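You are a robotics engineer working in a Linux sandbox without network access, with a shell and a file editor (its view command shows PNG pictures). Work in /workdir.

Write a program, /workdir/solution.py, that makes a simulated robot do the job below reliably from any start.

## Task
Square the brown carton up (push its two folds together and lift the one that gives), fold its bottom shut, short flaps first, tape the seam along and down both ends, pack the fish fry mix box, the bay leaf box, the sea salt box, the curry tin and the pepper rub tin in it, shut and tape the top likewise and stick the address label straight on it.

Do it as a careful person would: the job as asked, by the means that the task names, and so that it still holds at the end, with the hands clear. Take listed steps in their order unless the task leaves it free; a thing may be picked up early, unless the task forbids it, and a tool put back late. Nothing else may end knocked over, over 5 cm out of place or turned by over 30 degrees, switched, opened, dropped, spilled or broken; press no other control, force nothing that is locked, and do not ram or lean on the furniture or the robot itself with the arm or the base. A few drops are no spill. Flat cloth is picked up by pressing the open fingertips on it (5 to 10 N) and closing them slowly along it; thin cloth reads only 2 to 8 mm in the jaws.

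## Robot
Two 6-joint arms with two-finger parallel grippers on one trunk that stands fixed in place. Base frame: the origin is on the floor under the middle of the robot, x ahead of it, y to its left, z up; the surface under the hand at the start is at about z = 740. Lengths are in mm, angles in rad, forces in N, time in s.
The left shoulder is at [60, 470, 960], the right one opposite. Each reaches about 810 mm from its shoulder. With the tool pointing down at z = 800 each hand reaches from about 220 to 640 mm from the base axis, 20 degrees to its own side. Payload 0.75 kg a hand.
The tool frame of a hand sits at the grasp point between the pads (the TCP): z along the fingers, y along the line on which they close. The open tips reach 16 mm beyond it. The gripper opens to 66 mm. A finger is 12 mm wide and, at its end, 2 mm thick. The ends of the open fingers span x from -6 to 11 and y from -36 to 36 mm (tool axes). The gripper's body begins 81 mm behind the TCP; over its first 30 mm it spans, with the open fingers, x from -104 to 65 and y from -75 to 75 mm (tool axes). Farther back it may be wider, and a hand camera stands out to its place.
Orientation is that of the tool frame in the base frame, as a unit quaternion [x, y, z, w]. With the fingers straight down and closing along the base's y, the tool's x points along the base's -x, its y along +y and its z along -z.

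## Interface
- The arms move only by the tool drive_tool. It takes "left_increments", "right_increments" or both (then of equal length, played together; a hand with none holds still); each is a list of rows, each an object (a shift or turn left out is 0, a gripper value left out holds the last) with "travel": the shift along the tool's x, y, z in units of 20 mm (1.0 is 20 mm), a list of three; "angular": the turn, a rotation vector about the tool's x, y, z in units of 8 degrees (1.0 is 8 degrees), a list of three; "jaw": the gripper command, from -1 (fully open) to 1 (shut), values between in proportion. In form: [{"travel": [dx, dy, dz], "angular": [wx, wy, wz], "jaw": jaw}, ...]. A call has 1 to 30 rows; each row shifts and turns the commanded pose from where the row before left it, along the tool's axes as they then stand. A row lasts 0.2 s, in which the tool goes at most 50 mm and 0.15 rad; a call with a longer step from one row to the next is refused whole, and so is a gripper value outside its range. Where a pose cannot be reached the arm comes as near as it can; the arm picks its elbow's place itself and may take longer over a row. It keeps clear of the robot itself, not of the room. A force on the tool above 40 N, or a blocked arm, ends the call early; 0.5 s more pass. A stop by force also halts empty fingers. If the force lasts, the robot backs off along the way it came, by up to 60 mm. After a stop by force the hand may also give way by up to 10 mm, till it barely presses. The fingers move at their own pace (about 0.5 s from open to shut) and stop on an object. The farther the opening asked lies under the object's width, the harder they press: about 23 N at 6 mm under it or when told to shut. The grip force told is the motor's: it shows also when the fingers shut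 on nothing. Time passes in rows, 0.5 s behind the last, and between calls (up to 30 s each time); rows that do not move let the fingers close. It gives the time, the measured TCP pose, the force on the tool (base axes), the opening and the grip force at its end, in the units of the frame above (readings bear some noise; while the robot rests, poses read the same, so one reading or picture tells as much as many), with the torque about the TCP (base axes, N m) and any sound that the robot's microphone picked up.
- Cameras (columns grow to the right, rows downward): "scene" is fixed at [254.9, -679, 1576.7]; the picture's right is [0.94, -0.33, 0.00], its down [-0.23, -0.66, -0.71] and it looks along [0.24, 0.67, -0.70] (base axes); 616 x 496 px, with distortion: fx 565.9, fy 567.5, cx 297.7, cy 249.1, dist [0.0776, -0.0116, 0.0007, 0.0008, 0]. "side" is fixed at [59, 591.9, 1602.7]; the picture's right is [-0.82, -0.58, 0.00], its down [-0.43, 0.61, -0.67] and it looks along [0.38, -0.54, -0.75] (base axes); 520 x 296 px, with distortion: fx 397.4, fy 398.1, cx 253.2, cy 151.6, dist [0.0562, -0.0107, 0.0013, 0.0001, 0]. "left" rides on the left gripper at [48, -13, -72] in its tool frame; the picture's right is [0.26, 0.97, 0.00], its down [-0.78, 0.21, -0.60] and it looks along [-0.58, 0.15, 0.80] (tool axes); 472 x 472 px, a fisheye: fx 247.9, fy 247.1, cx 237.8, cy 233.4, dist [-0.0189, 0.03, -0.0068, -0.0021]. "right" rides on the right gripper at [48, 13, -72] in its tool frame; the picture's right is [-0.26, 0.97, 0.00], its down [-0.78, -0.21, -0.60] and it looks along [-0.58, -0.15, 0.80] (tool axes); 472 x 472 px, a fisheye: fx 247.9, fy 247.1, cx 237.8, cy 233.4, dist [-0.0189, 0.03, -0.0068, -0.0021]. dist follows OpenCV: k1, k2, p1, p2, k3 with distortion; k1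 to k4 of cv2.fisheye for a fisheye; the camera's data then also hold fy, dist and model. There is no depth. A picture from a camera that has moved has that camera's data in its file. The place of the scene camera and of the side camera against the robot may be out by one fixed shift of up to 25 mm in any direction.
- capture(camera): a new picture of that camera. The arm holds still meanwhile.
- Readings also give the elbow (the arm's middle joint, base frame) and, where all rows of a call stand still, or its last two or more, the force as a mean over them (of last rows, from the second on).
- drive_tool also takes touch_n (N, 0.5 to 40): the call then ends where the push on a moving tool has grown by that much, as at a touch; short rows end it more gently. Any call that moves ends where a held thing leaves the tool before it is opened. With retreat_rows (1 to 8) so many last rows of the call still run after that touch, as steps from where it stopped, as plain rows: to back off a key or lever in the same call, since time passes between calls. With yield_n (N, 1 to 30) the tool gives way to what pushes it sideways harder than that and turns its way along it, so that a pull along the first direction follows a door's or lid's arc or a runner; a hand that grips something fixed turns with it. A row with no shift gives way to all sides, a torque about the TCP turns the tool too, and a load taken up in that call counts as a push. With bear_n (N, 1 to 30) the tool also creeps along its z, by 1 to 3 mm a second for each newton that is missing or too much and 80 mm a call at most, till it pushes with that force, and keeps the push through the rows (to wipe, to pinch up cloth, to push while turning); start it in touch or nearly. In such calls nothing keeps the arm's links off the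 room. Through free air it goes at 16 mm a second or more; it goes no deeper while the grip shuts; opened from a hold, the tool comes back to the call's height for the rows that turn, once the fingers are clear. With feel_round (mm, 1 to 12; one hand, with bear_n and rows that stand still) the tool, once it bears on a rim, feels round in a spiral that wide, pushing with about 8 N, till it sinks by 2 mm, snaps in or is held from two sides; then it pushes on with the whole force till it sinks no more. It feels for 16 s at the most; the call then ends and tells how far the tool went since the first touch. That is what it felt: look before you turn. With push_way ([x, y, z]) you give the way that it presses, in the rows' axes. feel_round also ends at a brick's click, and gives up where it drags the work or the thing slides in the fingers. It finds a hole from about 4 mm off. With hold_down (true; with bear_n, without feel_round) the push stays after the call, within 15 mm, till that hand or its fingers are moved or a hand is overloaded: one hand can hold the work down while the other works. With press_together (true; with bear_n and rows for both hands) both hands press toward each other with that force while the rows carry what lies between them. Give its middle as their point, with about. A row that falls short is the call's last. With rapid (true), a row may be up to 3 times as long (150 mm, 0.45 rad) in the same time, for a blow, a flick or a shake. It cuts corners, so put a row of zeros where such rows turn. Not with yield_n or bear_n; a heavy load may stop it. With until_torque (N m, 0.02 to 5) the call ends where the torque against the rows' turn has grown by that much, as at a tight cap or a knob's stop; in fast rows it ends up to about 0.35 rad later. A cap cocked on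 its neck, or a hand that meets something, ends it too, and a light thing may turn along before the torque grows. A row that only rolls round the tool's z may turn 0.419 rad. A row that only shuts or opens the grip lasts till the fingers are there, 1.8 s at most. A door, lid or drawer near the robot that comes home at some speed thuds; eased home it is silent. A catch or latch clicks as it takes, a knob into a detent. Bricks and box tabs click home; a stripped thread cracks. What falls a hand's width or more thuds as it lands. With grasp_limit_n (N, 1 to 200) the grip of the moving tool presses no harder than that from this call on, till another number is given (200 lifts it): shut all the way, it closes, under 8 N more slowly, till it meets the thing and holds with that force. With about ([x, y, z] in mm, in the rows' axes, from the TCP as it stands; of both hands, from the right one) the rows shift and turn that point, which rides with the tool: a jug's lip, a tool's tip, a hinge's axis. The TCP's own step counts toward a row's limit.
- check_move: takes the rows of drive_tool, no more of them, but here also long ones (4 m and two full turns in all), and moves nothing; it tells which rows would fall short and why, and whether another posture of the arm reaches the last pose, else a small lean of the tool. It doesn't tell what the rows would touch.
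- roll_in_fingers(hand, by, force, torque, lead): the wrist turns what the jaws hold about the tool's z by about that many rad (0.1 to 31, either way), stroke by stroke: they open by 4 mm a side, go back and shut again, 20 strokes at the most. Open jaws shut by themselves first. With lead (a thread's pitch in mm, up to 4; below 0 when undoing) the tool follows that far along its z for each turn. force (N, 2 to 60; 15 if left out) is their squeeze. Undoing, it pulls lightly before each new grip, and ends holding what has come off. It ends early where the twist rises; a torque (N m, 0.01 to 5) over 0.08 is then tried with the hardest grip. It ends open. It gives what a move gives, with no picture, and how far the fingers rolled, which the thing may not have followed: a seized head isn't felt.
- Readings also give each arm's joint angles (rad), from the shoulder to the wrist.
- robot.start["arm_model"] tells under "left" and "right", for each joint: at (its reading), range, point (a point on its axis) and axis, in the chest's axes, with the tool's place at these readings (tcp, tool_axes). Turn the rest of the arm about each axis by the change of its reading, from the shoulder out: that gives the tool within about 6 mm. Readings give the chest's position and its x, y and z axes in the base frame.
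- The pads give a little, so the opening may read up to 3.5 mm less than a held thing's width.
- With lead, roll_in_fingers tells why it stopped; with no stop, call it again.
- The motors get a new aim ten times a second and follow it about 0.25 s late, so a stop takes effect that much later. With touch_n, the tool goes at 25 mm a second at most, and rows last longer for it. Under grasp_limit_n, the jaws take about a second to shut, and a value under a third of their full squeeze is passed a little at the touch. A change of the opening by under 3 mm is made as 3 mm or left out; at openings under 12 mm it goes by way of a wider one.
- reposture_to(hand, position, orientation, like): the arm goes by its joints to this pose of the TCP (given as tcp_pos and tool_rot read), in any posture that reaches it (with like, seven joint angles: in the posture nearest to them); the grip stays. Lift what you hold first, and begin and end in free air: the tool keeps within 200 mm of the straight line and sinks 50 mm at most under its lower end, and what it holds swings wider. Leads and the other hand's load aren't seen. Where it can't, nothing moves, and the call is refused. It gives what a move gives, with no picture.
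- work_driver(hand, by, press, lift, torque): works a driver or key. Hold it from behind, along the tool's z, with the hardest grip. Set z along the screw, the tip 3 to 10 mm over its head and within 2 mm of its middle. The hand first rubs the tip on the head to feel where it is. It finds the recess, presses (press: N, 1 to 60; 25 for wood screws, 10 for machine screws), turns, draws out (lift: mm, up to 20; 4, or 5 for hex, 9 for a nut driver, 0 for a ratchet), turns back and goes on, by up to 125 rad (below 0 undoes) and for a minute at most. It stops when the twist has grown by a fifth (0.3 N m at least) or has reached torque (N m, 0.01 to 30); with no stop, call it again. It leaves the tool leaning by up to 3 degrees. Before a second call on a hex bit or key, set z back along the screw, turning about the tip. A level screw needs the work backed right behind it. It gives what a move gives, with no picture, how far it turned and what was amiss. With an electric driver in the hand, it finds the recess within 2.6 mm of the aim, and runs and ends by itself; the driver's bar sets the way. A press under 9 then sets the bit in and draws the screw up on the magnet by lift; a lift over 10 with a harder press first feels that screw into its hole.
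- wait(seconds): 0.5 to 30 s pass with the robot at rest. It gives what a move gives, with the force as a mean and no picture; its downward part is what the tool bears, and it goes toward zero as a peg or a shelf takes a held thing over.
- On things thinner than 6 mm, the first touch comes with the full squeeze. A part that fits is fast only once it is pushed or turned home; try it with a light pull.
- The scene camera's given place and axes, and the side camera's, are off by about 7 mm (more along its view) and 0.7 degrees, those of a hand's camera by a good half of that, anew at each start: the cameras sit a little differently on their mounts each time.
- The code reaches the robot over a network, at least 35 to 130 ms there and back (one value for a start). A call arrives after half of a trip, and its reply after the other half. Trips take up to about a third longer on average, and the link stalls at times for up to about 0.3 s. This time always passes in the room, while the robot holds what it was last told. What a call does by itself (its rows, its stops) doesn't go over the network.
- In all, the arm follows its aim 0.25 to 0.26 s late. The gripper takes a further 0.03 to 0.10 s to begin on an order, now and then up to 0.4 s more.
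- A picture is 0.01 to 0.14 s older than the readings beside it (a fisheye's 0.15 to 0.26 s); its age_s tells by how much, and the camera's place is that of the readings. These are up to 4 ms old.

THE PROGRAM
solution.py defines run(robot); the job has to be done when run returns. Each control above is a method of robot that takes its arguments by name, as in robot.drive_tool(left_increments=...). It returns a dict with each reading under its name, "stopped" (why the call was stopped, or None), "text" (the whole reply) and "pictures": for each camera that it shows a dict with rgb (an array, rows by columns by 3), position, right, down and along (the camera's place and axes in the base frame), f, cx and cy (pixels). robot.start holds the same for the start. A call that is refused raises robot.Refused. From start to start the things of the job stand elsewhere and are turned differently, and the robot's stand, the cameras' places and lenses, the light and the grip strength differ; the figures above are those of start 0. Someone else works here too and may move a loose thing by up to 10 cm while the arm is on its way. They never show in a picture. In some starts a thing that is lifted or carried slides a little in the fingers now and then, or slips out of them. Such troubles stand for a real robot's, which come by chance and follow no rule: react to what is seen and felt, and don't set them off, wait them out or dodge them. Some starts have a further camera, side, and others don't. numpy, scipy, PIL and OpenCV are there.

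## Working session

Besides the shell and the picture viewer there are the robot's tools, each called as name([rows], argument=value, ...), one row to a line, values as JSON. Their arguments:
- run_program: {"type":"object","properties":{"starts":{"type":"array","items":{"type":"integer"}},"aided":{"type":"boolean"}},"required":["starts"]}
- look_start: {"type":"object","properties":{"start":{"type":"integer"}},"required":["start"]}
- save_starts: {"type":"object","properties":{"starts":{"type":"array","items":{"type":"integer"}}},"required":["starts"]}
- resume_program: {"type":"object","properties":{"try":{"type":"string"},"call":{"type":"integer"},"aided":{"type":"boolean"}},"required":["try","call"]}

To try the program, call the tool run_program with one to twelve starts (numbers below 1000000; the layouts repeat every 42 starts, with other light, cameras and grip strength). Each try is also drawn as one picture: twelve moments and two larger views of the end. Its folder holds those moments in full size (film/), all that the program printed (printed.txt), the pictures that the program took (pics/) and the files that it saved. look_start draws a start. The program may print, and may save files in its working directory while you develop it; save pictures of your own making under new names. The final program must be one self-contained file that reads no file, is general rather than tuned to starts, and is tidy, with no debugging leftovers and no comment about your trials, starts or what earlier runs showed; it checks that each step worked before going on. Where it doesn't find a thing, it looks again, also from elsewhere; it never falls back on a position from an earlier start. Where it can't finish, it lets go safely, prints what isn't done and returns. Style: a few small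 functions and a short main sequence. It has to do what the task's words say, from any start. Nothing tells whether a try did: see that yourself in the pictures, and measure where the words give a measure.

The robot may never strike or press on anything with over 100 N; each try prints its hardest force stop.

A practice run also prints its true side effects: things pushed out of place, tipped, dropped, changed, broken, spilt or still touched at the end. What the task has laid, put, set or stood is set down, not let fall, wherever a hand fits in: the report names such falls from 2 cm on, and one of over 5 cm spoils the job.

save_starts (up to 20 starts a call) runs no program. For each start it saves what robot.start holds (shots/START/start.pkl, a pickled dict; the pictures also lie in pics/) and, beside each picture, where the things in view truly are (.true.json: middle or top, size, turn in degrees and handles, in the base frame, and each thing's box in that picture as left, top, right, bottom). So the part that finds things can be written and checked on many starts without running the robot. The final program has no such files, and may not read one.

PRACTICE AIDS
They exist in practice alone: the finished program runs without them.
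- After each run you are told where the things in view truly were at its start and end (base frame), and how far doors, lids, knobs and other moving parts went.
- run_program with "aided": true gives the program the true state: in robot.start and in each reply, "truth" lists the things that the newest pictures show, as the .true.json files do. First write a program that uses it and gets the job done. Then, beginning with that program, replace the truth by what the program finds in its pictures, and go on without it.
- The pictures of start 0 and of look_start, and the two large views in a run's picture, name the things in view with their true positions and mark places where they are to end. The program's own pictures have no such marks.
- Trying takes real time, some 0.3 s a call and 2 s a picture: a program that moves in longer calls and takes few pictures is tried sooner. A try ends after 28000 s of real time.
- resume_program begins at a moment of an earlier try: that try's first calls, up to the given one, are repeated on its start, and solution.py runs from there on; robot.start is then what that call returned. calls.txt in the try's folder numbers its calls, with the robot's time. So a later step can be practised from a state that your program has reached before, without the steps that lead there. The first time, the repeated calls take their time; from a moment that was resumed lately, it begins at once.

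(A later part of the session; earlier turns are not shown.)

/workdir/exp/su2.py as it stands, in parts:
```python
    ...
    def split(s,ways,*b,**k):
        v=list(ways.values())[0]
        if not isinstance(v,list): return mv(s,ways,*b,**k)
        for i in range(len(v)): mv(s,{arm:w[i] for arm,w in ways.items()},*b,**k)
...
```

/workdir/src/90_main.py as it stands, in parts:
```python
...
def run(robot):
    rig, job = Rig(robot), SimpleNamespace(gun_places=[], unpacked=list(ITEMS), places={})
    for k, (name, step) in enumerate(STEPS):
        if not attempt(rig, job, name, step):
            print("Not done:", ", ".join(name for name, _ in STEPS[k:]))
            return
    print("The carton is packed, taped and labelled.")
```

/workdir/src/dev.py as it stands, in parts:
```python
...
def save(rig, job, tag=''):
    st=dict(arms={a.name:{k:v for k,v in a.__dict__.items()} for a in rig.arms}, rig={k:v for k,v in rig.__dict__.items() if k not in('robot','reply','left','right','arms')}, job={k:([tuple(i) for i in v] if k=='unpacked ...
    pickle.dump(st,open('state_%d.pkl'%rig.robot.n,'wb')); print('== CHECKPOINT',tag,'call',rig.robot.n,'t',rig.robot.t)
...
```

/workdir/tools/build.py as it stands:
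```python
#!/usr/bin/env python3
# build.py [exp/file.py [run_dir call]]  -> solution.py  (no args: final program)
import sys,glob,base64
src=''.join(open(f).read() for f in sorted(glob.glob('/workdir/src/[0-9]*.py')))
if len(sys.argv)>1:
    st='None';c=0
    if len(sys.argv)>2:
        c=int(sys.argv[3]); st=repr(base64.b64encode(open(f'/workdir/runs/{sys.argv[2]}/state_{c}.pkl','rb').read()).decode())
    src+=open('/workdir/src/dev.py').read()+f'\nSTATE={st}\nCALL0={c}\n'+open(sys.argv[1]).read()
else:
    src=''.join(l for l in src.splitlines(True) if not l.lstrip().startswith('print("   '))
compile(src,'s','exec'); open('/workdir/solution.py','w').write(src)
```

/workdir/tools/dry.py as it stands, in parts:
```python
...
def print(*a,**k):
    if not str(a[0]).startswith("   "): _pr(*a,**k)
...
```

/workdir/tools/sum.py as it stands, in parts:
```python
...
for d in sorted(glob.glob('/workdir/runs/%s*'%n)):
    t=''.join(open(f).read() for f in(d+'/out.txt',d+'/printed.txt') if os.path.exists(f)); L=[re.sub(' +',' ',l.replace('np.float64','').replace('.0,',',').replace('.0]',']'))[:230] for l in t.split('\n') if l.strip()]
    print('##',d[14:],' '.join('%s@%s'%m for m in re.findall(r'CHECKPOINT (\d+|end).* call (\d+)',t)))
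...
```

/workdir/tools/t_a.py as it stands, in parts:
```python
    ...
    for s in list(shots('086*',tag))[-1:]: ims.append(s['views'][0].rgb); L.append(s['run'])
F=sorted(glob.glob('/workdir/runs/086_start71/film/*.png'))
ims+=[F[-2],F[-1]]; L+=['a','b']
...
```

View /workdir/v/ends.png

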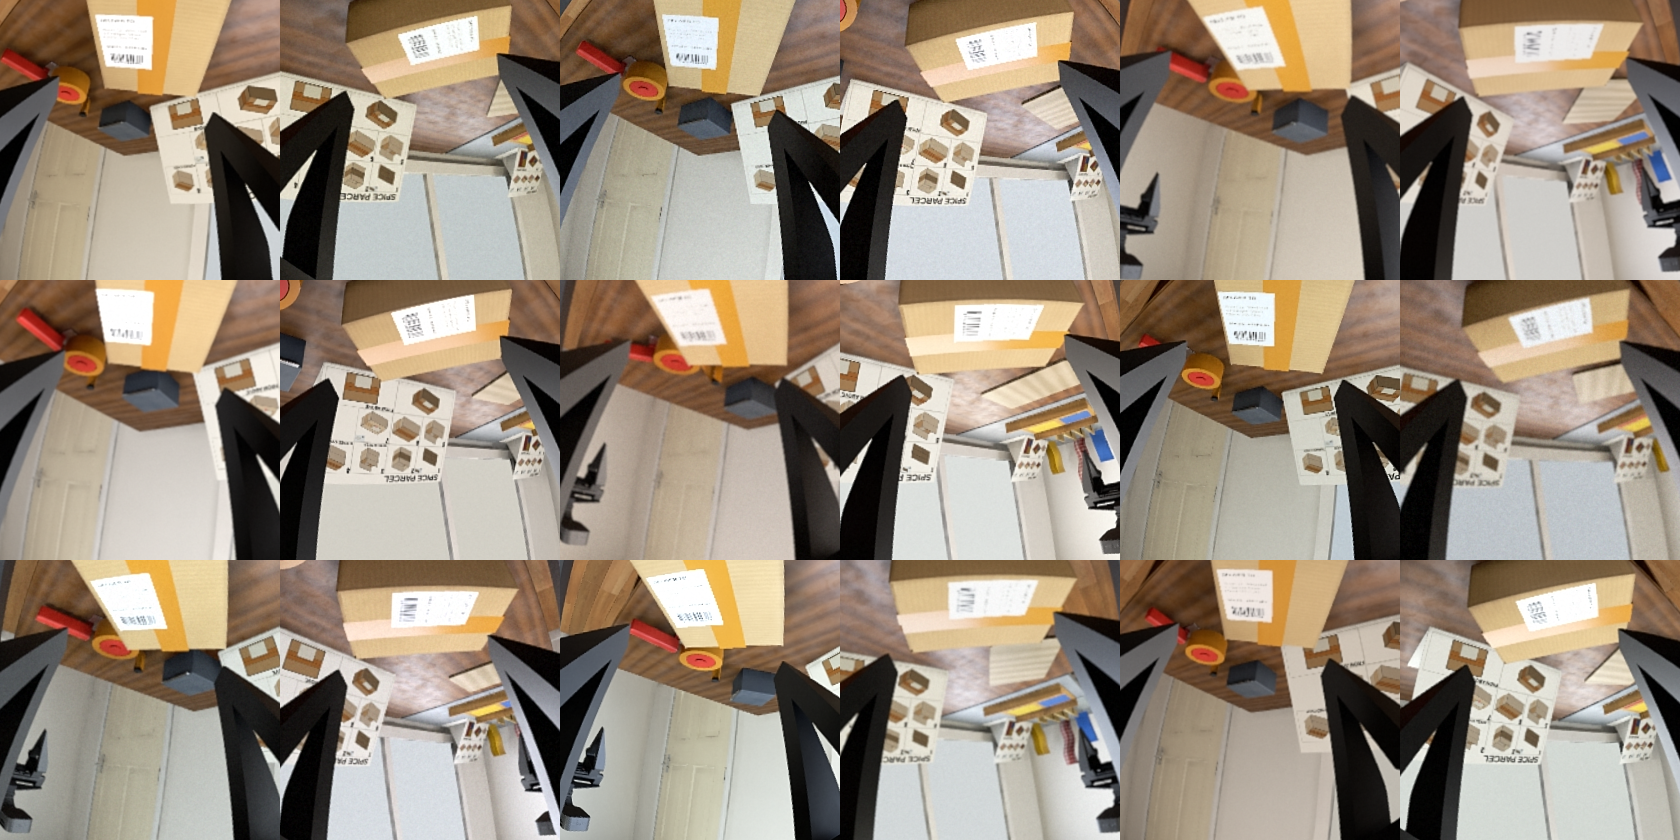

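```bash
cd /workdir && python3 - <<'E'
import glob
from PIL import Image
im=Image.open('/workdir/runs/106_start240/film.png'); print(im.size)
w,h=im.size
im.crop((0,int(h*0.6),w,h)).save('/workdir/v/end240.png')
E
```

```text
(1280, 1000)
```

View /workdir/v/end240.png

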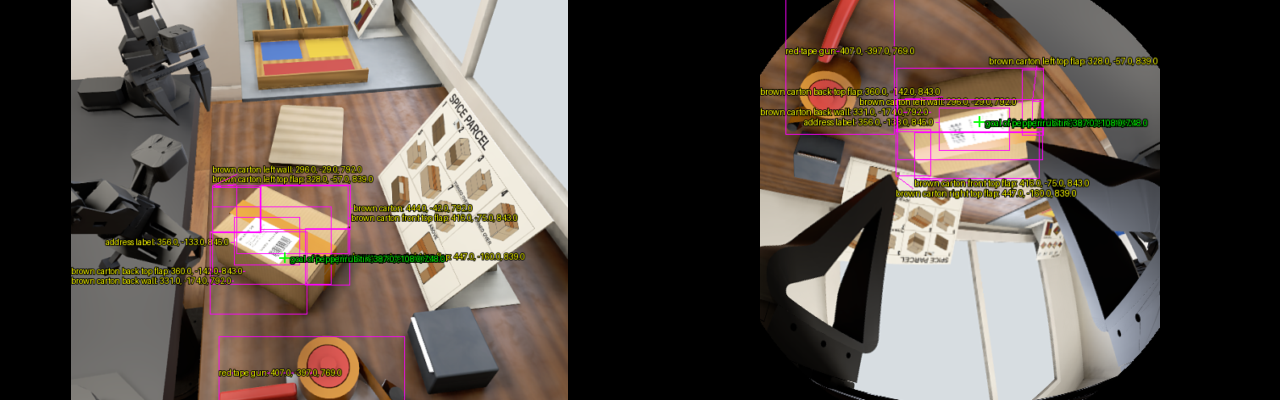

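```bash
cd /workdir && cat > tools/ends.py <<'E'
# ends.py RUN : both end walls of the finished box, per start (left hand camera; last film frame)
import glob,sys,json,numpy as np,cv2
from PIL import Image
ims=[]
for d in sorted(glob.glob('/workdir/runs/'+sys.argv[1]+'_*')):
    if 'Not done' in open(d+'/printed.txt').read(): continue
    fs=sorted(glob.glob(d+'/pics/*.png')); L=[f for f in fs if 'left' in f][-1]
    a=np.array(Image.open(L).convert('RGB').crop((140,10,360,230)))
    b=np.array(Image.open(sorted(glob.glob(d+'/film/*.png'))[-1]).convert('RGB'))
    hsv=cv2.cvtColor(b,cv2.COLOR_RGB2HSV); m=cv2.blur((((hsv[...,0]>14)&(hsv[...,0]<26)&(hsv[...,1]>70)&(hsv[...,2]>150))*1.0),(61,61)); y,x=np.unravel_index(m.argmax(),m.shape)
    b=np.array(Image.fromarray(b).crop((x-80,y-65,x+80,y+95)).resize((220,220),Image.LANCZOS))
    im=np.hstack([a,b]); im=(255*(im/255.)**0.7).astype(np.uint8); cv2.putText(im,d.split('start')[1],(2,16),0,0.6,(0,0,255),2); ims.append(im)
while len(ims)%3: ims.append(0*ims[0])
Image.fromarray(np.vstack([np.hstack(ims[k:k+3]) for k in range(0,len(ims),3)])).save('/workdir/v/ends.png')
E
python3 tools/ends.py 106
```

```text
(no output)
```

```bash
cd /workdir && python3 tools/build.py && wc -l solution.py && cat tools/ends.py | head -50
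```

```text
1581 solution.py
# ends.py RUN : both end walls of the finished box, per start (left hand camera; last film frame)
import glob,sys,json,numpy as np,cv2
from PIL import Image
ims=[]
for d in sorted(glob.glob('/workdir/runs/'+sys.argv[1]+'_*')):
    if 'Not done' in open(d+'/printed.txt').read(): continue
    fs=sorted(glob.glob(d+'/pics/*.png')); L=[f for f in fs if 'left' in f][-1]
    a=np.array(Image.open(L).convert('RGB').crop((140,10,360,230)))
    b=np.array(Image.open(sorted(glob.glob(d+'/film/*.png'))[-1]).convert('RGB'))
    hsv=cv2.cvtColor(b,cv2.COLOR_RGB2HSV); m=cv2.blur((((hsv[...,0]>14)&(hsv[...,0]<26)&(hsv[...,1]>70)&(hsv[...,2]>150))*1.0),(61,61)); y,x=np.unravel_index(m.argmax(),m.shape)
    b=np.array(Image.fromarray(b).crop((x-80,y-65,x+80,y+95)).resize((220,220),Image.LANCZOS))
    im=np.hstack([a,b]); im=(255*(im/255.)**0.7).astype(np.uint8); cv2.putText(im,d.split('start')[1],(2,16),0,0.6,(0,0,255),2); ims.append(im)
while len(ims)%3: ims.append(0*ims[0])
Image.fromarray(np.vstack([np.hstack(ims[k:k+3]) for k in range(0,len(ims),3)])).save('/workdir/v/ends.png')
```

View /workdir/v/ends.png

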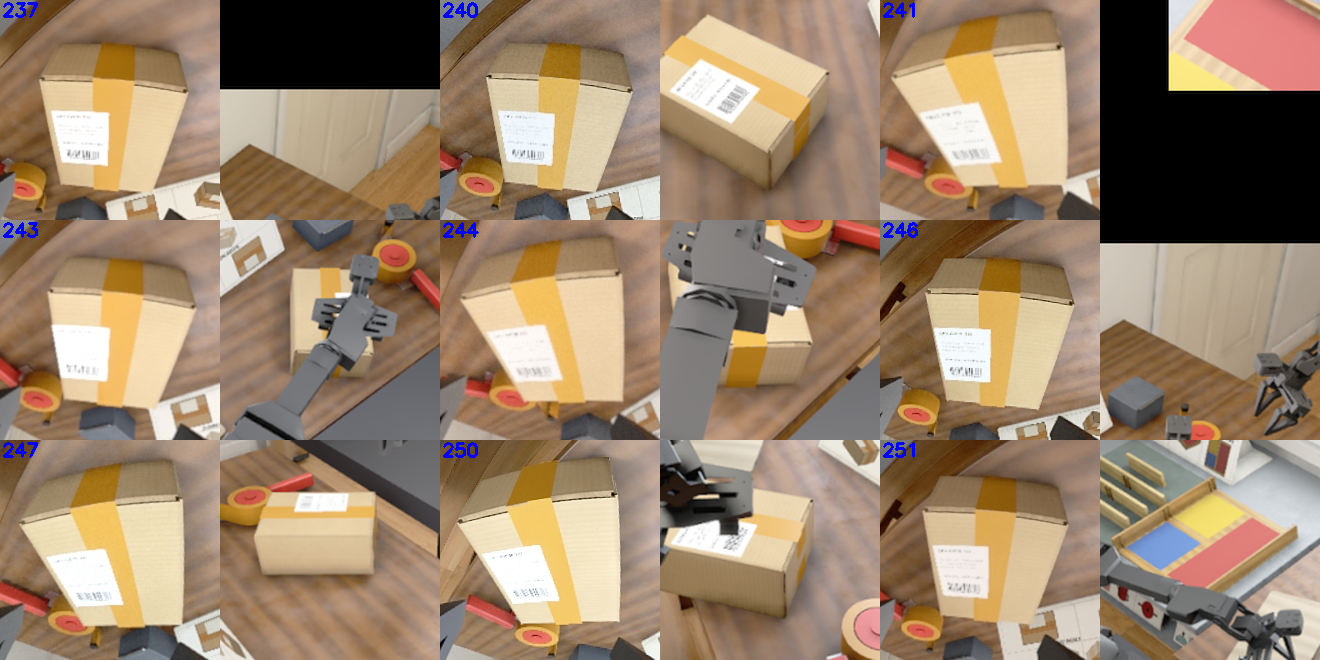

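run_program(starts=[264,255,273,271,287,260,291,278,290,281])

```text
start 264: the program ran to its end; ended at 1270 s after 845 calls; force stops 0; side effects: none; picture: runs/111_start264/film.png
truly, at the start (base frame, mm): brown carton middle [295.0, 97.0, 742.0], turned -66.0 degrees; fish fry mix box middle [358.0, 442.0, 772.0], turned 98.0 degrees; brown carton inside top [255.0, 79.0, 828.0], turned -66.0 degrees; bay leaf box middle [462.0, 401.0, 767.0], turned 98.0 degrees; sea salt box middle [547.0, 512.0, 769.0], turned 98.0 degrees; curry tin middle [453.0, 506.0, 772.0], turned 95.0 degrees; pepper rub tin middle [557.0, 408.0, 772.0], turned 95.0 degrees; address label middle [603.0, -293.0, 815.0], turned -76.0 degrees; brown carton back wall middle [365.0, -57.0, 752.0], turned to 178.0 degrees (shut 90.0, open 0.0); brown carton back bottom flap middle [279.0, -96.0, 752.0], turned to 0.0 degrees (shut 90.0, open 0.0); brown carton front bottom flap middle [210.0, 59.0, 742.0], turned to 0.0 degrees (shut 90.0, open 0.0); brown carton left wall middle [281.0, 129.0, 749.0], turned to 2.0 degrees (shut 90.0, open 0.0); brown carton left bottom flap middle [199.0, 93.0, 749.0], turned to 0.0 degrees (shut 90.0, open 0.0); seasoning board middle [453.0, 450.0, 746.0], turned 95.0 degrees; brown carton back top flap middle [450.0, -19.0, 752.0], turned to 0.0 degrees (shut 90.0, open 0.0); brown carton front top flap middle [381.0, 136.0, 742.0], turned to 0.0 degrees (shut 90.0, open 0.0)
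truly, at the end (base frame, mm): brown carton middle [409.0, 65.0, 792.0], turned -39.0 degrees; fish fry mix box middle [379.0, -63.0, 767.0], turned -40.0 degrees; brown carton inside top [355.0, -3.0, 748.0], turned -39.0 degrees; bay leaf box middle [337.0, 70.0, 762.0], turned 139.0 degrees; sea salt box middle [291.0, 8.0, 765.0], turned -38.0 degrees; curry tin middle [394.0, 30.0, 765.0], turned 179.0 degrees; pepper rub tin middle [439.0, -16.0, 767.0], turned 5.0 degrees; address label middle [319.0, -28.0, 845.0], turned 53.0 degrees; brown carton left top flap middle [293.0, 46.0, 839.0], turned to 89.7 degrees (shut 90.0, open 0.0); brown carton left wall middle [260.0, 73.0, 792.0], turned to 89.7 degrees (shut 90.0, open 0.0); brown carton front top flap middle [382.0, 31.0, 843.0], turned to 90.0 degrees (shut 90.0, open 0.0); brown carton back top flap middle [328.0, -37.0, 843.0], turned to 89.9 degrees (shut 90.0, open 0.0); brown carton back wall middle [301.0, -71.0, 792.0], turned to 90.3 degrees (shut 90.0, open 0.0); brown carton left bottom flap middle [293.0, 46.0, 745.0], turned to 89.7 degrees (shut 90.0, open 0.0); brown carton right top flap middle [416.0, -52.0, 839.0], turned to 89.7 degrees (shut 90.0, open 0.0); red tape gun middle [361.0, -253.0, 769.0], turned -14.0 degrees
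truly, parts that move: brown carton back wall turns from 90 (shut) to 0 (open) degrees: 178 at the start, 45 to 178 on the way, 90.3 at the end; brown carton back bottom flap turns from 90 (shut) to 0 (open) degrees: 0 at the start, 0 to 90.3 on the way, 90 at the end; brown carton front bottom flap turns from 90 (shut) to 0 (open) degrees: 0 at the start, 0 to 90.3 on the way, 90 at the end; brown carton left wall turns from 90 (shut) to 0 (open) degrees: 2 at the start, 2 to 135 on the way, 89.7 at the end; brown carton left bottom flap turns from 90 (shut) to 0 (open) degrees: 0 at the start, 0 to 90 on the way, 89.7 at the end; brown carton back top flap turns from 90 (shut) to 0 (open) degrees: 0 at the start, -0.3 to 90.3 on the way, 89.9 at the end; brown carton front top flap turns from 90 (shut) to 0 (open) degrees: 0 at the start, -4.1 to 90.3 on the way, 90 at the end; brown carton left top flap turns from 90 (shut) to 0 (open) degrees: 0 at the start, -0.8 to 90 on the way, 89.7 at the end
Trouble in packing item 1: stopped in row 5 (left hand): the held thing left the tool; the commanded pose is now the measured one
Trouble in taping the top: the tape does not stick
Trouble in putting the tape gun back: the box does not get to its place
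The carton is packed, taped and labelled.

start 255: the program ran to its end; ended at 1214 s after 795 calls; force stops 0; side effects: none; picture: runs/111_start255/film.png
truly, at the start (base frame, mm): brown carton middle [299.0, -49.0, 742.0], turned -77.0 degrees; fish fry mix box middle [338.0, 365.0, 772.0], turned 6.0 degrees; brown carton inside top [255.0, -58.0, 828.0], turned -77.0 degrees; bay leaf box middle [292.0, 263.0, 767.0], turned 6.0 degrees; sea salt box middle [400.0, 173.0, 769.0], turned 6.0 degrees; curry tin middle [397.0, 268.0, 772.0], turned 3.0 degrees; pepper rub tin middle [295.0, 168.0, 772.0], turned 3.0 degrees; address label middle [640.0, -507.0, 815.0], turned -81.0 degrees; brown carton back wall middle [336.0, -214.0, 752.0], turned to 178.0 degrees (shut 90.0, open 0.0); brown carton back top flap middle [427.0, -194.0, 752.0], turned to 0.0 degrees (shut 90.0, open 0.0); brown carton left wall middle [291.0, -14.0, 749.0], turned to 2.0 degrees (shut 90.0, open 0.0); brown carton front top flap middle [390.0, -28.0, 742.0], turned to 0.0 degrees (shut 90.0, open 0.0); brown carton left top flap middle [379.0, 5.0, 749.0], turned to 0.0 degrees (shut 90.0, open 0.0); brown carton back bottom flap middle [244.0, -235.0, 752.0], turned to 0.0 degrees (shut 90.0, open 0.0); brown carton front bottom flap middle [207.0, -69.0, 742.0], turned to 0.0 degrees (shut 90.0, open 0.0); brown carton left bottom flap middle [203.0, -34.0, 749.0], turned to 0.0 degrees (shut 90.0, open 0.0)
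truly, at the end (base frame, mm): brown carton middle [431.0, -33.0, 792.0], turned -39.0 degrees; fish fry mix box middle [399.0, -158.0, 767.0], turned 141.0 degrees; brown carton inside top [376.0, -101.0, 748.0], turned -39.0 degrees; bay leaf box middle [355.0, -24.0, 762.0], turned -40.0 degrees; sea salt box middle [309.0, -84.0, 765.0], turned -38.0 degrees; curry tin middle [462.0, -117.0, 767.0], turned 77.0 degrees; pepper rub tin middle [417.0, -68.0, 765.0], turned 97.0 degrees; address label middle [343.0, -134.0, 845.0], turned 52.0 degrees; brown carton left top flap middle [314.0, -51.0, 839.0], turned to 89.9 degrees (shut 90.0, open 0.0); brown carton left wall middle [281.0, -24.0, 792.0], turned to 90.4 degrees (shut 90.0, open 0.0); brown carton front top flap middle [404.0, -67.0, 843.0], turned to 90.2 degrees (shut 90.0, open 0.0); brown carton back top flap middle [348.0, -134.0, 843.0], turned to 90.0 degrees (shut 90.0, open 0.0); brown carton back wall middle [320.0, -167.0, 792.0], turned to 89.6 degrees (shut 90.0, open 0.0); brown carton right top flap middle [437.0, -150.0, 839.0], turned to 89.9 degrees (shut 90.0, open 0.0); brown carton left bottom flap middle [314.0, -51.0, 745.0], turned to 89.7 degrees (shut 90.0, open 0.0); brown carton right wall middle [470.0, -177.0, 792.0], turned to 90.4 degrees (shut 90.0, open 0.0)
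truly, parts that move: brown carton back wall turns from 90 (shut) to 0 (open) degrees: 178 at the start, 45 to 178 on the way, 89.6 at the end; brown carton back top flap turns from 90 (shut) to 0 (open) degrees: 0 at the start, -0.9 to 90.3 on the way, 90 at the end; brown carton left wall turns from 90 (shut) to 0 (open) degrees: 2 at the start, 2 to 135 on the way, 90.4 at the end; brown carton front top flap turns from 90 (shut) to 0 (open) degrees: 0 at the start, -5.5 to 90.3 on the way, 90.2 at the end; brown carton left top flap turns from 90 (shut) to 0 (open) degrees: 0 at the start, -1.1 to 90 on the way, 89.9 at the end; brown carton back bottom flap turns from 90 (shut) to 0 (open) degrees: 0 at the start, 0 to 90.3 on the way, 90 at the end; brown carton front bottom flap turns from 90 (shut) to 0 (open) degrees: 0 at the start, 0 to 90.3 on the way, 90 at the end; brown carton left bottom flap turns from 90 (shut) to 0 (open) degrees: 0 at the start, 0 to 101.9 on the way, 89.7 at the end
Trouble in looking round: the views of the flat carton do not agree
Trouble in looking round: the views of the flat carton do not agree
Trouble in folding the long bottom flaps: the flaps are not down
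The carton is packed, taped and labelled.

start 273: the program ran to its end; ended at 1124 s after 722 calls; force stops 0; side effects: none; picture: runs/111_start273/film.png
truly, at the start (base frame, mm): brown carton middle [371.0, -119.0, 742.0], turned -105.0 degrees; fish fry mix box middle [335.0, 260.0, 772.0], turned 79.0 degrees; brown carton inside top [328.0, -108.0, 828.0], turned -105.0 degrees; bay leaf box middle [420.0, 187.0, 767.0], turned 79.0 degrees; sea salt box middle [537.0, 264.0, 769.0], turned 79.0 degrees; curry tin middle [445.0, 289.0, 772.0], turned 76.0 degrees; pepper rub tin middle [511.0, 162.0, 772.0], turned 76.0 degrees; address label middle [575.0, -504.0, 815.0], turned -94.0 degrees; brown carton left wall middle [380.0, -85.0, 749.0], turned to 2.0 degrees (shut 90.0, open 0.0); brown carton left top flap middle [467.0, -109.0, 749.0], turned to 0.0 degrees (shut 90.0, open 0.0); brown carton front top flap middle [462.0, -144.0, 742.0], turned to 0.0 degrees (shut 90.0, open 0.0); brown carton left bottom flap middle [294.0, -62.0, 749.0], turned to 0.0 degrees (shut 90.0, open 0.0); brown carton front bottom flap middle [281.0, -95.0, 742.0], turned to 0.0 degrees (shut 90.0, open 0.0); brown carton back wall middle [327.0, -283.0, 752.0], turned to 178.0 degrees (shut 90.0, open 0.0); brown carton back top flap middle [418.0, -308.0, 752.0], turned to 0.0 degrees (shut 90.0, open 0.0); brown carton back bottom flap middle [237.0, -259.0, 752.0], turned to 0.0 degrees (shut 90.0, open 0.0)
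truly, at the end (base frame, mm): brown carton middle [454.0, -35.0, 792.0], turned -40.0 degrees; fish fry mix box middle [411.0, -153.0, 767.0], turned -41.0 degrees; brown carton inside top [398.0, -101.0, 748.0], turned -40.0 degrees; bay leaf box middle [375.0, -20.0, 762.0], turned -42.0 degrees; sea salt box middle [328.0, -83.0, 765.0], turned -41.0 degrees; curry tin middle [440.0, -72.0, 765.0], turned 165.0 degrees; pepper rub tin middle [482.0, -119.0, 767.0], turned 133.0 degrees; address label middle [371.0, -134.0, 845.0], turned 50.0 degrees; brown carton left top flap middle [338.0, -50.0, 839.0], turned to 89.9 degrees (shut 90.0, open 0.0); brown carton left wall middle [305.0, -23.0, 792.0], turned to 89.6 degrees (shut 90.0, open 0.0); brown carton front top flap middle [426.0, -68.0, 843.0], turned to 90.2 degrees (shut 90.0, open 0.0); brown carton back top flap middle [370.0, -135.0, 843.0], turned to 90.0 degrees (shut 90.0, open 0.0); brown carton back wall middle [342.0, -168.0, 792.0], turned to 90.4 degrees (shut 90.0, open 0.0); brown carton right top flap middle [458.0, -152.0, 839.0], turned to 89.9 degrees (shut 90.0, open 0.0); brown carton left bottom flap middle [338.0, -50.0, 745.0], turned to 89.7 degrees (shut 90.0, open 0.0); red tape gun middle [345.0, -486.0, 769.0], turned 2.0 degrees
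truly, parts that move: brown carton left wall turns from 90 (shut) to 0 (open) degrees: 2 at the start, 2 to 134.7 on the way, 89.6 at the end; brown carton left top flap turns from 90 (shut) to 0 (open) degrees: 0 at the start, -0.5 to 90 on the way, 89.9 at the end; brown carton front top flap turns from 90 (shut) to 0 (open) degrees: 0 at the start, -3.8 to 90.3 on the way, 90.2 at the end; brown carton left bottom flap turns from 90 (shut) to 0 (open) degrees: 0 at the start, -0.2 to 90 on the way, 89.7 at the end; brown carton front bottom flap turns from 90 (shut) to 0 (open) degrees: 0 at the start, 0 to 90.3 on the way, 90 at the end; brown carton back wall turns from 90 (shut) to 0 (open) degrees: 178 at the start, 45.3 to 178 on the way, 90.4 at the end; brown carton back top flap turns from 90 (shut) to 0 (open) degrees: 0 at the start, -0.4 to 90.3 on the way, 90 at the end; brown carton back bottom flap turns from 90 (shut) to 0 (open) degrees: 0 at the start, 0 to 90.3 on the way, 90 at the end
Trouble in packing item 1: the pepper rub tin is not where it was seen
Trouble in packing item 2: stopped in row 6 (left hand): the held thing left the tool; the commanded pose is now the measured one
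The carton is packed, taped and labelled.

start 271: the program ran to its end; ended at 1112 s after 687 calls; force stops 0; side effects: none; picture: runs/111_start271/film.png
truly, at the start (base frame, mm): brown carton middle [343.0, 149.0, 742.0], turned -67.0 degrees; fish fry mix box middle [622.0, 418.0, 772.0], turned -88.0 degrees; brown carton inside top [302.0, 131.0, 828.0], turned -67.0 degrees; bay leaf box middle [523.0, 469.0, 767.0], turned -88.0 degrees; sea salt box middle [426.0, 368.0, 769.0], turned -88.0 degrees; curry tin middle [521.0, 364.0, 772.0], turned -91.0 degrees; pepper rub tin middle [428.0, 473.0, 772.0], turned -91.0 degrees; address label middle [651.0, -309.0, 815.0], turned -94.0 degrees; brown carton back bottom flap middle [324.0, -44.0, 752.0], turned to 0.0 degrees (shut 90.0, open 0.0); brown carton front bottom flap middle [257.0, 112.0, 742.0], turned to 0.0 degrees (shut 90.0, open 0.0); brown carton left bottom flap middle [247.0, 146.0, 749.0], turned to 0.0 degrees (shut 90.0, open 0.0); brown carton back wall middle [411.0, -7.0, 752.0], turned to 178.0 degrees (shut 90.0, open 0.0); brown carton left wall middle [330.0, 181.0, 749.0], turned to 2.0 degrees (shut 90.0, open 0.0); seasoning board middle [527.0, 419.0, 746.0], turned -91.0 degrees; brown carton back top flap middle [497.0, 30.0, 752.0], turned to 0.0 degrees (shut 90.0, open 0.0); brown carton front top flap middle [430.0, 186.0, 742.0], turned to 0.0 degrees (shut 90.0, open 0.0)
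truly, at the end (base frame, mm): brown carton middle [456.0, 69.0, 792.0], turned -39.0 degrees; fish fry mix box middle [423.0, -59.0, 767.0], turned -41.0 degrees; brown carton inside top [402.0, 2.0, 748.0], turned -39.0 degrees; bay leaf box middle [381.0, 74.0, 762.0], turned 139.0 degrees; sea salt box middle [337.0, 14.0, 765.0], turned -38.0 degrees; curry tin middle [488.0, -16.0, 767.0], turned 167.0 degrees; pepper rub tin middle [443.0, 34.0, 765.0], turned -15.0 degrees; address label middle [366.0, -27.0, 845.0], turned 51.0 degrees; brown carton left top flap middle [341.0, 52.0, 839.0], turned to 89.9 degrees (shut 90.0, open 0.0); brown carton left wall middle [307.0, 79.0, 792.0], turned to 89.8 degrees (shut 90.0, open 0.0); brown carton front top flap middle [429.0, 36.0, 843.0], turned to 90.2 degrees (shut 90.0, open 0.0); brown carton back top flap middle [374.0, -32.0, 843.0], turned to 90.0 degrees (shut 90.0, open 0.0); brown carton back wall middle [347.0, -66.0, 792.0], turned to 90.2 degrees (shut 90.0, open 0.0); brown carton left bottom flap middle [341.0, 52.0, 745.0], turned to 89.7 degrees (shut 90.0, open 0.0); brown carton right top flap middle [462.0, -48.0, 839.0], turned to 89.9 degrees (shut 90.0, open 0.0); red tape gun middle [430.0, -266.0, 769.0], turned 11.0 degrees
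truly, parts that move: brown carton back bottom flap turns from 90 (shut) to 0 (open) degrees: 0 at the start, 0 to 90.3 on the way, 90 at the end; brown carton front bottom flap turns from 90 (shut) to 0 (open) degrees: 0 at the start, 0 to 90.3 on the way, 90 at the end; brown carton left bottom flap turns from 90 (shut) to 0 (open) degrees: 0 at the start, 0 to 90 on the way, 89.7 at the end; brown carton back wall turns from 90 (shut) to 0 (open) degrees: 178 at the start, 45.1 to 178 on the way, 90.2 at the end; brown carton left wall turns from 90 (shut) to 0 (open) degrees: 2 at the start, 2 to 134.9 on the way, 89.8 at the end; brown carton back top flap turns from 90 (shut) to 0 (open) degrees: 0 at the start, -0.6 to 90.3 on the way, 90 at the end; brown carton front top flap turns from 90 (shut) to 0 (open) degrees: 0 at the start, -3.4 to 90.3 on the way, 90.2 at the end; brown carton left top flap turns from 90 (shut) to 0 (open) degrees: 0 at the start, -1.1 to 90 on the way, 89.9 at the end
The carton is packed, taped and labelled.

start 287: the program ran to its end; ended at 1061 s after 702 calls; force stops 0; side effects: none; picture: runs/111_start287/film.png
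truly, at the start (base frame, mm): brown carton middle [462.0, -91.0, 742.0], turned -98.0 degrees; fish fry mix box middle [448.0, 285.0, 772.0], turned 79.0 degrees; brown carton inside top [418.0, -85.0, 828.0], turned -98.0 degrees; bay leaf box middle [533.0, 212.0, 767.0], turned 79.0 degrees; sea salt box middle [650.0, 290.0, 769.0], turned 79.0 degrees; curry tin middle [558.0, 314.0, 772.0], turned 76.0 degrees; pepper rub tin middle [625.0, 188.0, 772.0], turned 76.0 degrees; address label middle [756.0, -441.0, 815.0], turned -92.0 degrees; brown carton front bottom flap middle [369.0, -78.0, 742.0], turned to 0.0 degrees (shut 90.0, open 0.0); brown carton left bottom flap middle [377.0, -44.0, 749.0], turned to 0.0 degrees (shut 90.0, open 0.0); brown carton back bottom flap middle [345.0, -246.0, 752.0], turned to 0.0 degrees (shut 90.0, open 0.0); brown carton left wall middle [467.0, -56.0, 749.0], turned to 2.0 degrees (shut 90.0, open 0.0); brown carton back wall middle [438.0, -259.0, 752.0], turned to 178.0 degrees (shut 90.0, open 0.0); brown carton left top flap middle [556.0, -69.0, 749.0], turned to 0.0 degrees (shut 90.0, open 0.0); brown carton front top flap middle [555.0, -104.0, 742.0], turned to 0.0 degrees (shut 90.0, open 0.0); brown carton back top flap middle [531.0, -272.0, 752.0], turned to 0.0 degrees (shut 90.0, open 0.0)
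truly, at the end (base frame, mm): brown carton middle [457.0, -29.0, 792.0], turned -39.0 degrees; fish fry mix box middle [419.0, -150.0, 767.0], turned 141.0 degrees; brown carton inside top [402.0, -97.0, 748.0], turned -39.0 degrees; bay leaf box middle [370.0, -15.0, 762.0], turned -36.0 degrees; sea salt box middle [336.0, -79.0, 765.0], turned -39.0 degrees; curry tin middle [438.0, -67.0, 763.0], turned 50.0 degrees; pepper rub tin middle [478.0, -111.0, 767.0], turned 81.0 degrees; address label middle [368.0, -127.0, 845.0], turned 52.0 degrees; brown carton left top flap middle [341.0, -47.0, 839.0], turned to 89.9 degrees (shut 90.0, open 0.0); brown carton left wall middle [308.0, -20.0, 792.0], turned to 89.6 degrees (shut 90.0, open 0.0); brown carton back top flap middle [375.0, -131.0, 843.0], turned to 90.1 degrees (shut 90.0, open 0.0); brown carton front top flap middle [429.0, -63.0, 843.0], turned to 90.2 degrees (shut 90.0, open 0.0); brown carton back wall middle [347.0, -165.0, 792.0], turned to 90.4 degrees (shut 90.0, open 0.0); brown carton right top flap middle [463.0, -147.0, 839.0], turned to 89.9 degrees (shut 90.0, open 0.0); brown carton left bottom flap middle [341.0, -47.0, 745.0], turned to 89.7 degrees (shut 90.0, open 0.0); brown carton back bottom flap middle [375.0, -131.0, 742.0], turned to 90.0 degrees (shut 90.0, open 0.0)
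truly, parts that move: brown carton front bottom flap turns from 90 (shut) to 0 (open) degrees: 0 at the start, -1.4 to 90.3 on the way, 90 at the end; brown carton left bottom flap turns from 90 (shut) to 0 (open) degrees: 0 at the start, 0 to 91.1 on the way, 89.7 at the end; brown carton back bottom flap turns from 90 (shut) to 0 (open) degrees: 0 at the start, -1.4 to 90.3 on the way, 90 at the end; brown carton left wall turns from 90 (shut) to 0 (open) degrees: 2 at the start, 2 to 132.8 on the way, 89.6 at the end; brown carton back wall turns from 90 (shut) to 0 (open) degrees: 178 at the start, 47.2 to 178 on the way, 90.4 at the end; brown carton left top flap turns from 90 (shut) to 0 (open) degrees: 0 at the start, -0.3 to 90 on the way, 89.9 at the end; brown carton front top flap turns from 90 (shut) to 0 (open) degrees: 0 at the start, -2.9 to 90.3 on the way, 90.2 at the end; brown carton back top flap turns from 90 (shut) to 0 (open) degrees: 0 at the start, -0.5 to 90.3 on the way, 90.1 at the end
The carton is packed, taped and labelled.

start 260: the program ran to its end; ended at 1029 s after 677 calls; force stops 0; side effects: none; picture: runs/111_start260/film.png
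truly, at the start (base frame, mm): brown carton middle [474.0, -59.0, 742.0], turned -99.0 degrees; fish fry mix box middle [380.0, 268.0, 772.0], turned 127.0 degrees; brown carton inside top [430.0, -52.0, 828.0], turned -99.0 degrees; bay leaf box middle [491.0, 282.0, 767.0], turned 127.0 degrees; sea salt box middle [512.0, 421.0, 769.0], turned 127.0 degrees; curry tin middle [432.0, 369.0, 772.0], turned 124.0 degrees; pepper rub tin middle [571.0, 334.0, 772.0], turned 124.0 degrees; address label middle [736.0, -445.0, 815.0], turned -82.0 degrees; brown carton front bottom flap middle [381.0, -44.0, 742.0], turned to 0.0 degrees (shut 90.0, open 0.0); brown carton left bottom flap middle [391.0, -10.0, 749.0], turned to 0.0 degrees (shut 90.0, open 0.0); seasoning board middle [459.0, 321.0, 746.0], turned 124.0 degrees; brown carton back bottom flap middle [355.0, -212.0, 752.0], turned to 0.0 degrees (shut 90.0, open 0.0); brown carton right bottom flap middle [354.0, -248.0, 745.0], turned to -0.0 degrees (shut 90.0, open 0.0); brown carton left wall middle [479.0, -24.0, 749.0], turned to 2.0 degrees (shut 90.0, open 0.0); brown carton back wall middle [448.0, -227.0, 752.0], turned to 178.0 degrees (shut 90.0, open 0.0); brown carton right wall middle [442.0, -262.0, 745.0], turned to 2.0 degrees (shut 90.0, open 0.0)
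truly, at the end (base frame, mm): brown carton middle [449.0, -35.0, 792.0], turned -39.0 degrees; fish fry mix box middle [411.0, -158.0, 767.0], turned 141.0 degrees; brown carton inside top [395.0, -103.0, 748.0], turned -39.0 degrees; curry tin middle [434.0, -73.0, 765.0], turned -144.0 degrees; pepper rub tin middle [481.0, -120.0, 767.0], turned 159.0 degrees; address label middle [364.0, -129.0, 845.0], turned 52.0 degrees; brown carton left top flap middle [333.0, -54.0, 839.0], turned to 89.9 degrees (shut 90.0, open 0.0); brown carton left wall middle [299.0, -27.0, 792.0], turned to 90.4 degrees (shut 90.0, open 0.0); brown carton back top flap middle [366.0, -137.0, 843.0], turned to 90.1 degrees (shut 90.0, open 0.0); brown carton front top flap middle [422.0, -69.0, 843.0], turned to 90.2 degrees (shut 90.0, open 0.0); brown carton back wall middle [339.0, -170.0, 792.0], turned to 89.6 degrees (shut 90.0, open 0.0); brown carton right top flap middle [456.0, -152.0, 839.0], turned to 89.9 degrees (shut 90.0, open 0.0); brown carton left bottom flap middle [333.0, -54.0, 745.0], turned to 89.7 degrees (shut 90.0, open 0.0); brown carton back bottom flap middle [366.0, -137.0, 742.0], turned to 90.0 degrees (shut 90.0, open 0.0); brown carton right wall middle [489.0, -179.0, 792.0], turned to 90.4 degrees (shut 90.0, open 0.0); brown carton front bottom flap middle [422.0, -69.0, 742.0], turned to 90.0 degrees (shut 90.0, open 0.0)
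truly, parts that move: brown carton front bottom flap turns from 90 (shut) to 0 (open) degrees: 0 at the start, 0 to 90.3 on the way, 90 at the end; brown carton left bottom flap turns from 90 (shut) to 0 (open) degrees: 0 at the start, 0 to 90 on the way, 89.7 at the end; brown carton back bottom flap turns from 90 (shut) to 0 (open) degrees: 0 at the start, 0 to 90.3 on the way, 90 at the end; brown carton right bottom flap turns from 90 (shut) to 0 (open) degrees: -0 at the start, -0 to 90 on the way, 89.7 at the end; brown carton left wall turns from 90 (shut) to 0 (open) degrees: 2 at the start, 2 to 135 on the way, 90.4 at the end; brown carton back wall turns from 90 (shut) to 0 (open) degrees: 178 at the start, 45 to 178 on the way, 89.6 at the end; brown carton right wall turns from 90 (shut) to 0 (open) degrees: 2 at the start, 2 to 135 on the way, 90.4 at the end; brown carton right top flap turns from 90 (shut) to 0 (open) degrees: -0 at the start, -0 to 90 on the way, 89.9 at the end
The carton is packed, taped and labelled.

start 291: the program ran to its end; ended at 1088 s after 695 calls; force stops 0; side effects: none; picture: runs/111_start291/film.png
truly, at the start (base frame, mm): brown carton middle [481.0, 64.0, 742.0], turned -99.0 degrees; fish fry mix box middle [354.0, 320.0, 772.0], turned 101.0 degrees; brown carton inside top [437.0, 71.0, 828.0], turned -99.0 degrees; bay leaf box middle [460.0, 283.0, 767.0], turned 101.0 degrees; sea salt box middle [540.0, 398.0, 769.0], turned 101.0 degrees; curry tin middle [446.0, 387.0, 772.0], turned 98.0 degrees; pepper rub tin middle [554.0, 294.0, 772.0], turned 98.0 degrees; address label middle [702.0, -354.0, 815.0], turned -115.0 degrees; brown carton back bottom flap middle [363.0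, -90.0, 752.0], turned to 0.0 degrees (shut 90.0, open 0.0); brown carton front bottom flap middle [389.0, 78.0, 742.0], turned to 0.0 degrees (shut 90.0, open 0.0); brown carton left bottom flap middle [398.0, 112.0, 749.0], turned to 0.0 degrees (shut 90.0, open 0.0); brown carton back wall middle [455.0, -104.0, 752.0], turned to 178.0 degrees (shut 90.0, open 0.0); seasoning board middle [448.0, 332.0, 746.0], turned 98.0 degrees; brown carton left wall middle [487.0, 99.0, 749.0], turned to 2.0 degrees (shut 90.0, open 0.0); brown carton back top flap middle [548.0, -118.0, 752.0], turned to 0.0 degrees (shut 90.0, open 0.0); brown carton front top flap middle [574.0, 49.0, 742.0], turned to 0.0 degrees (shut 90.0, open 0.0)
truly, at the end (base frame, mm): brown carton middle [447.0, 30.0, 792.0], turned -39.0 degrees; brown carton inside top [392.0, -37.0, 748.0], turned -39.0 degrees; bay leaf box middle [363.0, 41.0, 762.0], turned 143.0 degrees; sea salt box middle [321.0, -12.0, 765.0], turned -44.0 degrees; curry tin middle [429.0, -4.0, 763.0], turned -168.0 degrees; pepper rub tin middle [475.0, -48.0, 767.0], turned 24.0 degrees; address label middle [363.0, -67.0, 845.0], turned 50.0 degrees; brown carton left top flap middle [331.0, 13.0, 839.0], turned to 89.9 degrees (shut 90.0, open 0.0); brown carton left wall middle [298.0, 40.0, 792.0], turned to 89.5 degrees (shut 90.0, open 0.0); brown carton front top flap middle [419.0, -3.0, 843.0], turned to 90.2 degrees (shut 90.0, open 0.0); brown carton back top flap middle [365.0, -72.0, 843.0], turned to 90.1 degrees (shut 90.0, open 0.0); brown carton back wall middle [337.0, -105.0, 792.0], turned to 90.5 degrees (shut 90.0, open 0.0); brown carton right top flap middle [453.0, -88.0, 839.0], turned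 to 89.9 degrees (shut 90.0, open 0.0); brown carton left bottom flap middle [331.0, 13.0, 745.0], turned to 89.7 degrees (shut 90.0, open 0.0); red tape gun middle [458.0, -300.0, 769.0], turned -9.0 degrees; brown carton right wall middle [486.0, -115.0, 792.0], turned to 89.5 degrees (shut 90.0, open 0.0)
truly, parts that move: brown carton back bottom flap turns from 90 (shut) to 0 (open) degrees: 0 at the start, 0 to 90.3 on the way, 90 at the end; brown carton front bottom flap turns from 90 (shut) to 0 (open) degrees: 0 at the start, 0 to 90.3 on the way, 90 at the end; brown carton left bottom flap turns from 90 (shut) to 0 (open) degrees: 0 at the start, 0 to 90 on the way, 89.7 at the end; brown carton back wall turns from 90 (shut) to 0 (open) degrees: 178 at the start, 45.7 to 178 on the way, 90.5 at the end; brown carton left wall turns from 90 (shut) to 0 (open) degrees: 2 at the start, 2 to 134.3 on the way, 89.5 at the end; brown carton back top flap turns from 90 (shut) to 0 (open) degrees: 0 at the start, -1 to 90.3 on the way, 90.1 at the end; brown carton front top flap turns from 90 (shut) to 0 (open) degrees: 0 at the start, -3.4 to 90.3 on the way, 90.2 at the end; brown carton left top flap turns from 90 (shut) to 0 (open) degrees: 0 at the start, -0.6 to 90 on the way, 89.9 at the end
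The carton is packed, taped and labelled.

start 278: the program ran to its end; ended at 1166 s after 727 calls; force stops 0; side effects: none; picture: runs/111_start278/film.png
truly, at the start (base frame, mm): brown carton middle [478.0, 2.0, 742.0], turned -118.0 degrees; fish fry mix box middle [435.0, 438.0, 772.0], turned -7.0 degrees; brown carton inside top [439.0, 23.0, 828.0], turned -118.0 degrees; bay leaf box middle [369.0, 347.0, 767.0], turned -7.0 degrees; sea salt box middle [455.0, 237.0, 769.0], turned -7.0 degrees; curry tin middle [472.0, 330.0, 772.0], turned -10.0 degrees; pepper rub tin middle [351.0, 254.0, 772.0], turned -10.0 degrees; address label middle [690.0, -450.0, 815.0], turned -96.0 degrees; seasoning board middle [419.0, 344.0, 746.0], turned -10.0 degrees; brown carton back bottom flap middle [315.0, -103.0, 752.0], turned to 0.0 degrees (shut 90.0, open 0.0); brown carton right bottom flap middle [302.0, -136.0, 745.0], turned to -0.0 degrees (shut 90.0, open 0.0); brown carton front bottom flap middle [396.0, 47.0, 742.0], turned to 0.0 degrees (shut 90.0, open 0.0); brown carton left bottom flap middle [416.0, 76.0, 749.0], turned to 0.0 degrees (shut 90.0, open 0.0); brown carton back wall middle [398.0, -147.0, 752.0], turned to 178.0 degrees (shut 90.0, open 0.0); brown carton right wall middle [381.0, -178.0, 745.0], turned to 2.0 degrees (shut 90.0, open 0.0); brown carton left wall middle [495.0, 33.0, 749.0], turned to 2.0 degrees (shut 90.0, open 0.0)
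truly, at the end (base frame, mm): brown carton middle [451.0, -40.0, 792.0], turned -42.0 degrees; fish fry mix box middle [408.0, -154.0, 767.0], turned -38.0 degrees; brown carton inside top [393.0, -105.0, 748.0], turned -42.0 degrees; bay leaf box middle [365.0, -22.0, 762.0], turned -39.0 degrees; sea salt box middle [321.0, -81.0, 765.0], turned -46.0 degrees; curry tin middle [430.0, -72.0, 763.0], turned 54.0 degrees; pepper rub tin middle [473.0, -117.0, 767.0], turned -99.0 degrees; address label middle [364.0, -134.0, 845.0], turned 49.0 degrees; brown carton left top flap middle [335.0, -53.0, 839.0], turned to 89.9 degrees (shut 90.0, open 0.0); brown carton left wall middle [303.0, -24.0, 792.0], turned to 89.7 degrees (shut 90.0, open 0.0); brown carton front top flap middle [422.0, -72.0, 843.0], turned to 90.2 degrees (shut 90.0, open 0.0); brown carton back top flap middle [365.0, -138.0, 843.0], turned to 90.1 degrees (shut 90.0, open 0.0); brown carton back wall middle [336.0, -170.0, 792.0], turned to 90.3 degrees (shut 90.0, open 0.0); brown carton right top flap middle [452.0, -157.0, 839.0], turned to 89.9 degrees (shut 90.0, open 0.0); brown carton left bottom flap middle [335.0, -53.0, 745.0], turned to 89.7 degrees (shut 90.0, open 0.0); red tape gun middle [443.0, -411.0, 769.0], turned 18.0 degrees
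truly, parts that move: brown carton back bottom flap turns from 90 (shut) to 0 (open) degrees: 0 at the start, 0 to 90.3 on the way, 90 at the end; brown carton right bottom flap turns from 90 (shut) to 0 (open) degrees: -0 at the start, -0 to 90 on the way, 89.7 at the end; brown carton front bottom flap turns from 90 (shut) to 0 (open) degrees: 0 at the start, 0 to 90.3 on the way, 90 at the end; brown carton left bottom flap turns from 90 (shut) to 0 (open) degrees: 0 at the start, 0 to 90 on the way, 89.7 at the end; brown carton back wall turns from 90 (shut) to 0 (open) degrees: 178 at the start, 45.9 to 178 on the way, 90.3 at the end; brown carton right wall turns from 90 (shut) to 0 (open) degrees: 2 at the start, 2 to 134.1 on the way, 89.7 at the end; brown carton left wall turns from 90 (shut) to 0 (open) degrees: 2 at the start, 2 to 134.1 on the way, 89.7 at the end; brown carton right top flap turns from 90 (shut) to 0 (open) degrees: -0 at the start, -0 to 90 on the way, 89.9 at the end
Trouble in packing item 2: the curry tin is not where it was seen
Trouble in packing item 2: the curry tin is not in the hand
The carton is packed, taped and labelled.

start 290: the program ran to its end; ended at 1101 s after 694 calls; force stops 0; side effects: none; picture: runs/111_start290/film.png
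truly, at the start (base frame, mm): brown carton middle [345.0, 5.0, 742.0], turned -90.0 degrees; fish fry mix box middle [421.0, 430.0, 772.0], turned -20.0 degrees; brown carton inside top [300.0, 5.0, 828.0], turned -90.0 degrees; bay leaf box middle [335.0, 358.0, 767.0], turned -20.0 degrees; sea salt box middle [392.0, 230.0, 769.0], turned -20.0 degrees; curry tin middle [431.0, 317.0, 772.0], turned -23.0 degrees; pepper rub tin middle [296.0, 272.0, 772.0], turned -23.0 degrees; address label middle [589.0, -380.0, 815.0], turned -90.0 degrees; seasoning board middle [383.0, 343.0, 746.0], turned -23.0 degrees; brown carton left bottom flap middle [255.0, 40.0, 749.0], turned to 0.0 degrees (shut 90.0, open 0.0); brown carton front bottom flap middle [251.0, 5.0, 742.0], turned to 0.0 degrees (shut 90.0, open 0.0); brown carton left wall middle [345.0, 40.0, 749.0], turned to 2.0 degrees (shut 90.0, open 0.0); brown carton back bottom flap middle [251.0, -165.0, 752.0], turned to 0.0 degrees (shut 90.0, open 0.0); brown carton back wall middle [345.0, -165.0, 752.0], turned to 178.0 degrees (shut 90.0, open 0.0); brown carton left top flap middle [435.0, 40.0, 749.0], turned to 0.0 degrees (shut 90.0, open 0.0); brown carton front top flap middle [439.0, 5.0, 742.0], turned to 0.0 degrees (shut 90.0, open 0.0)
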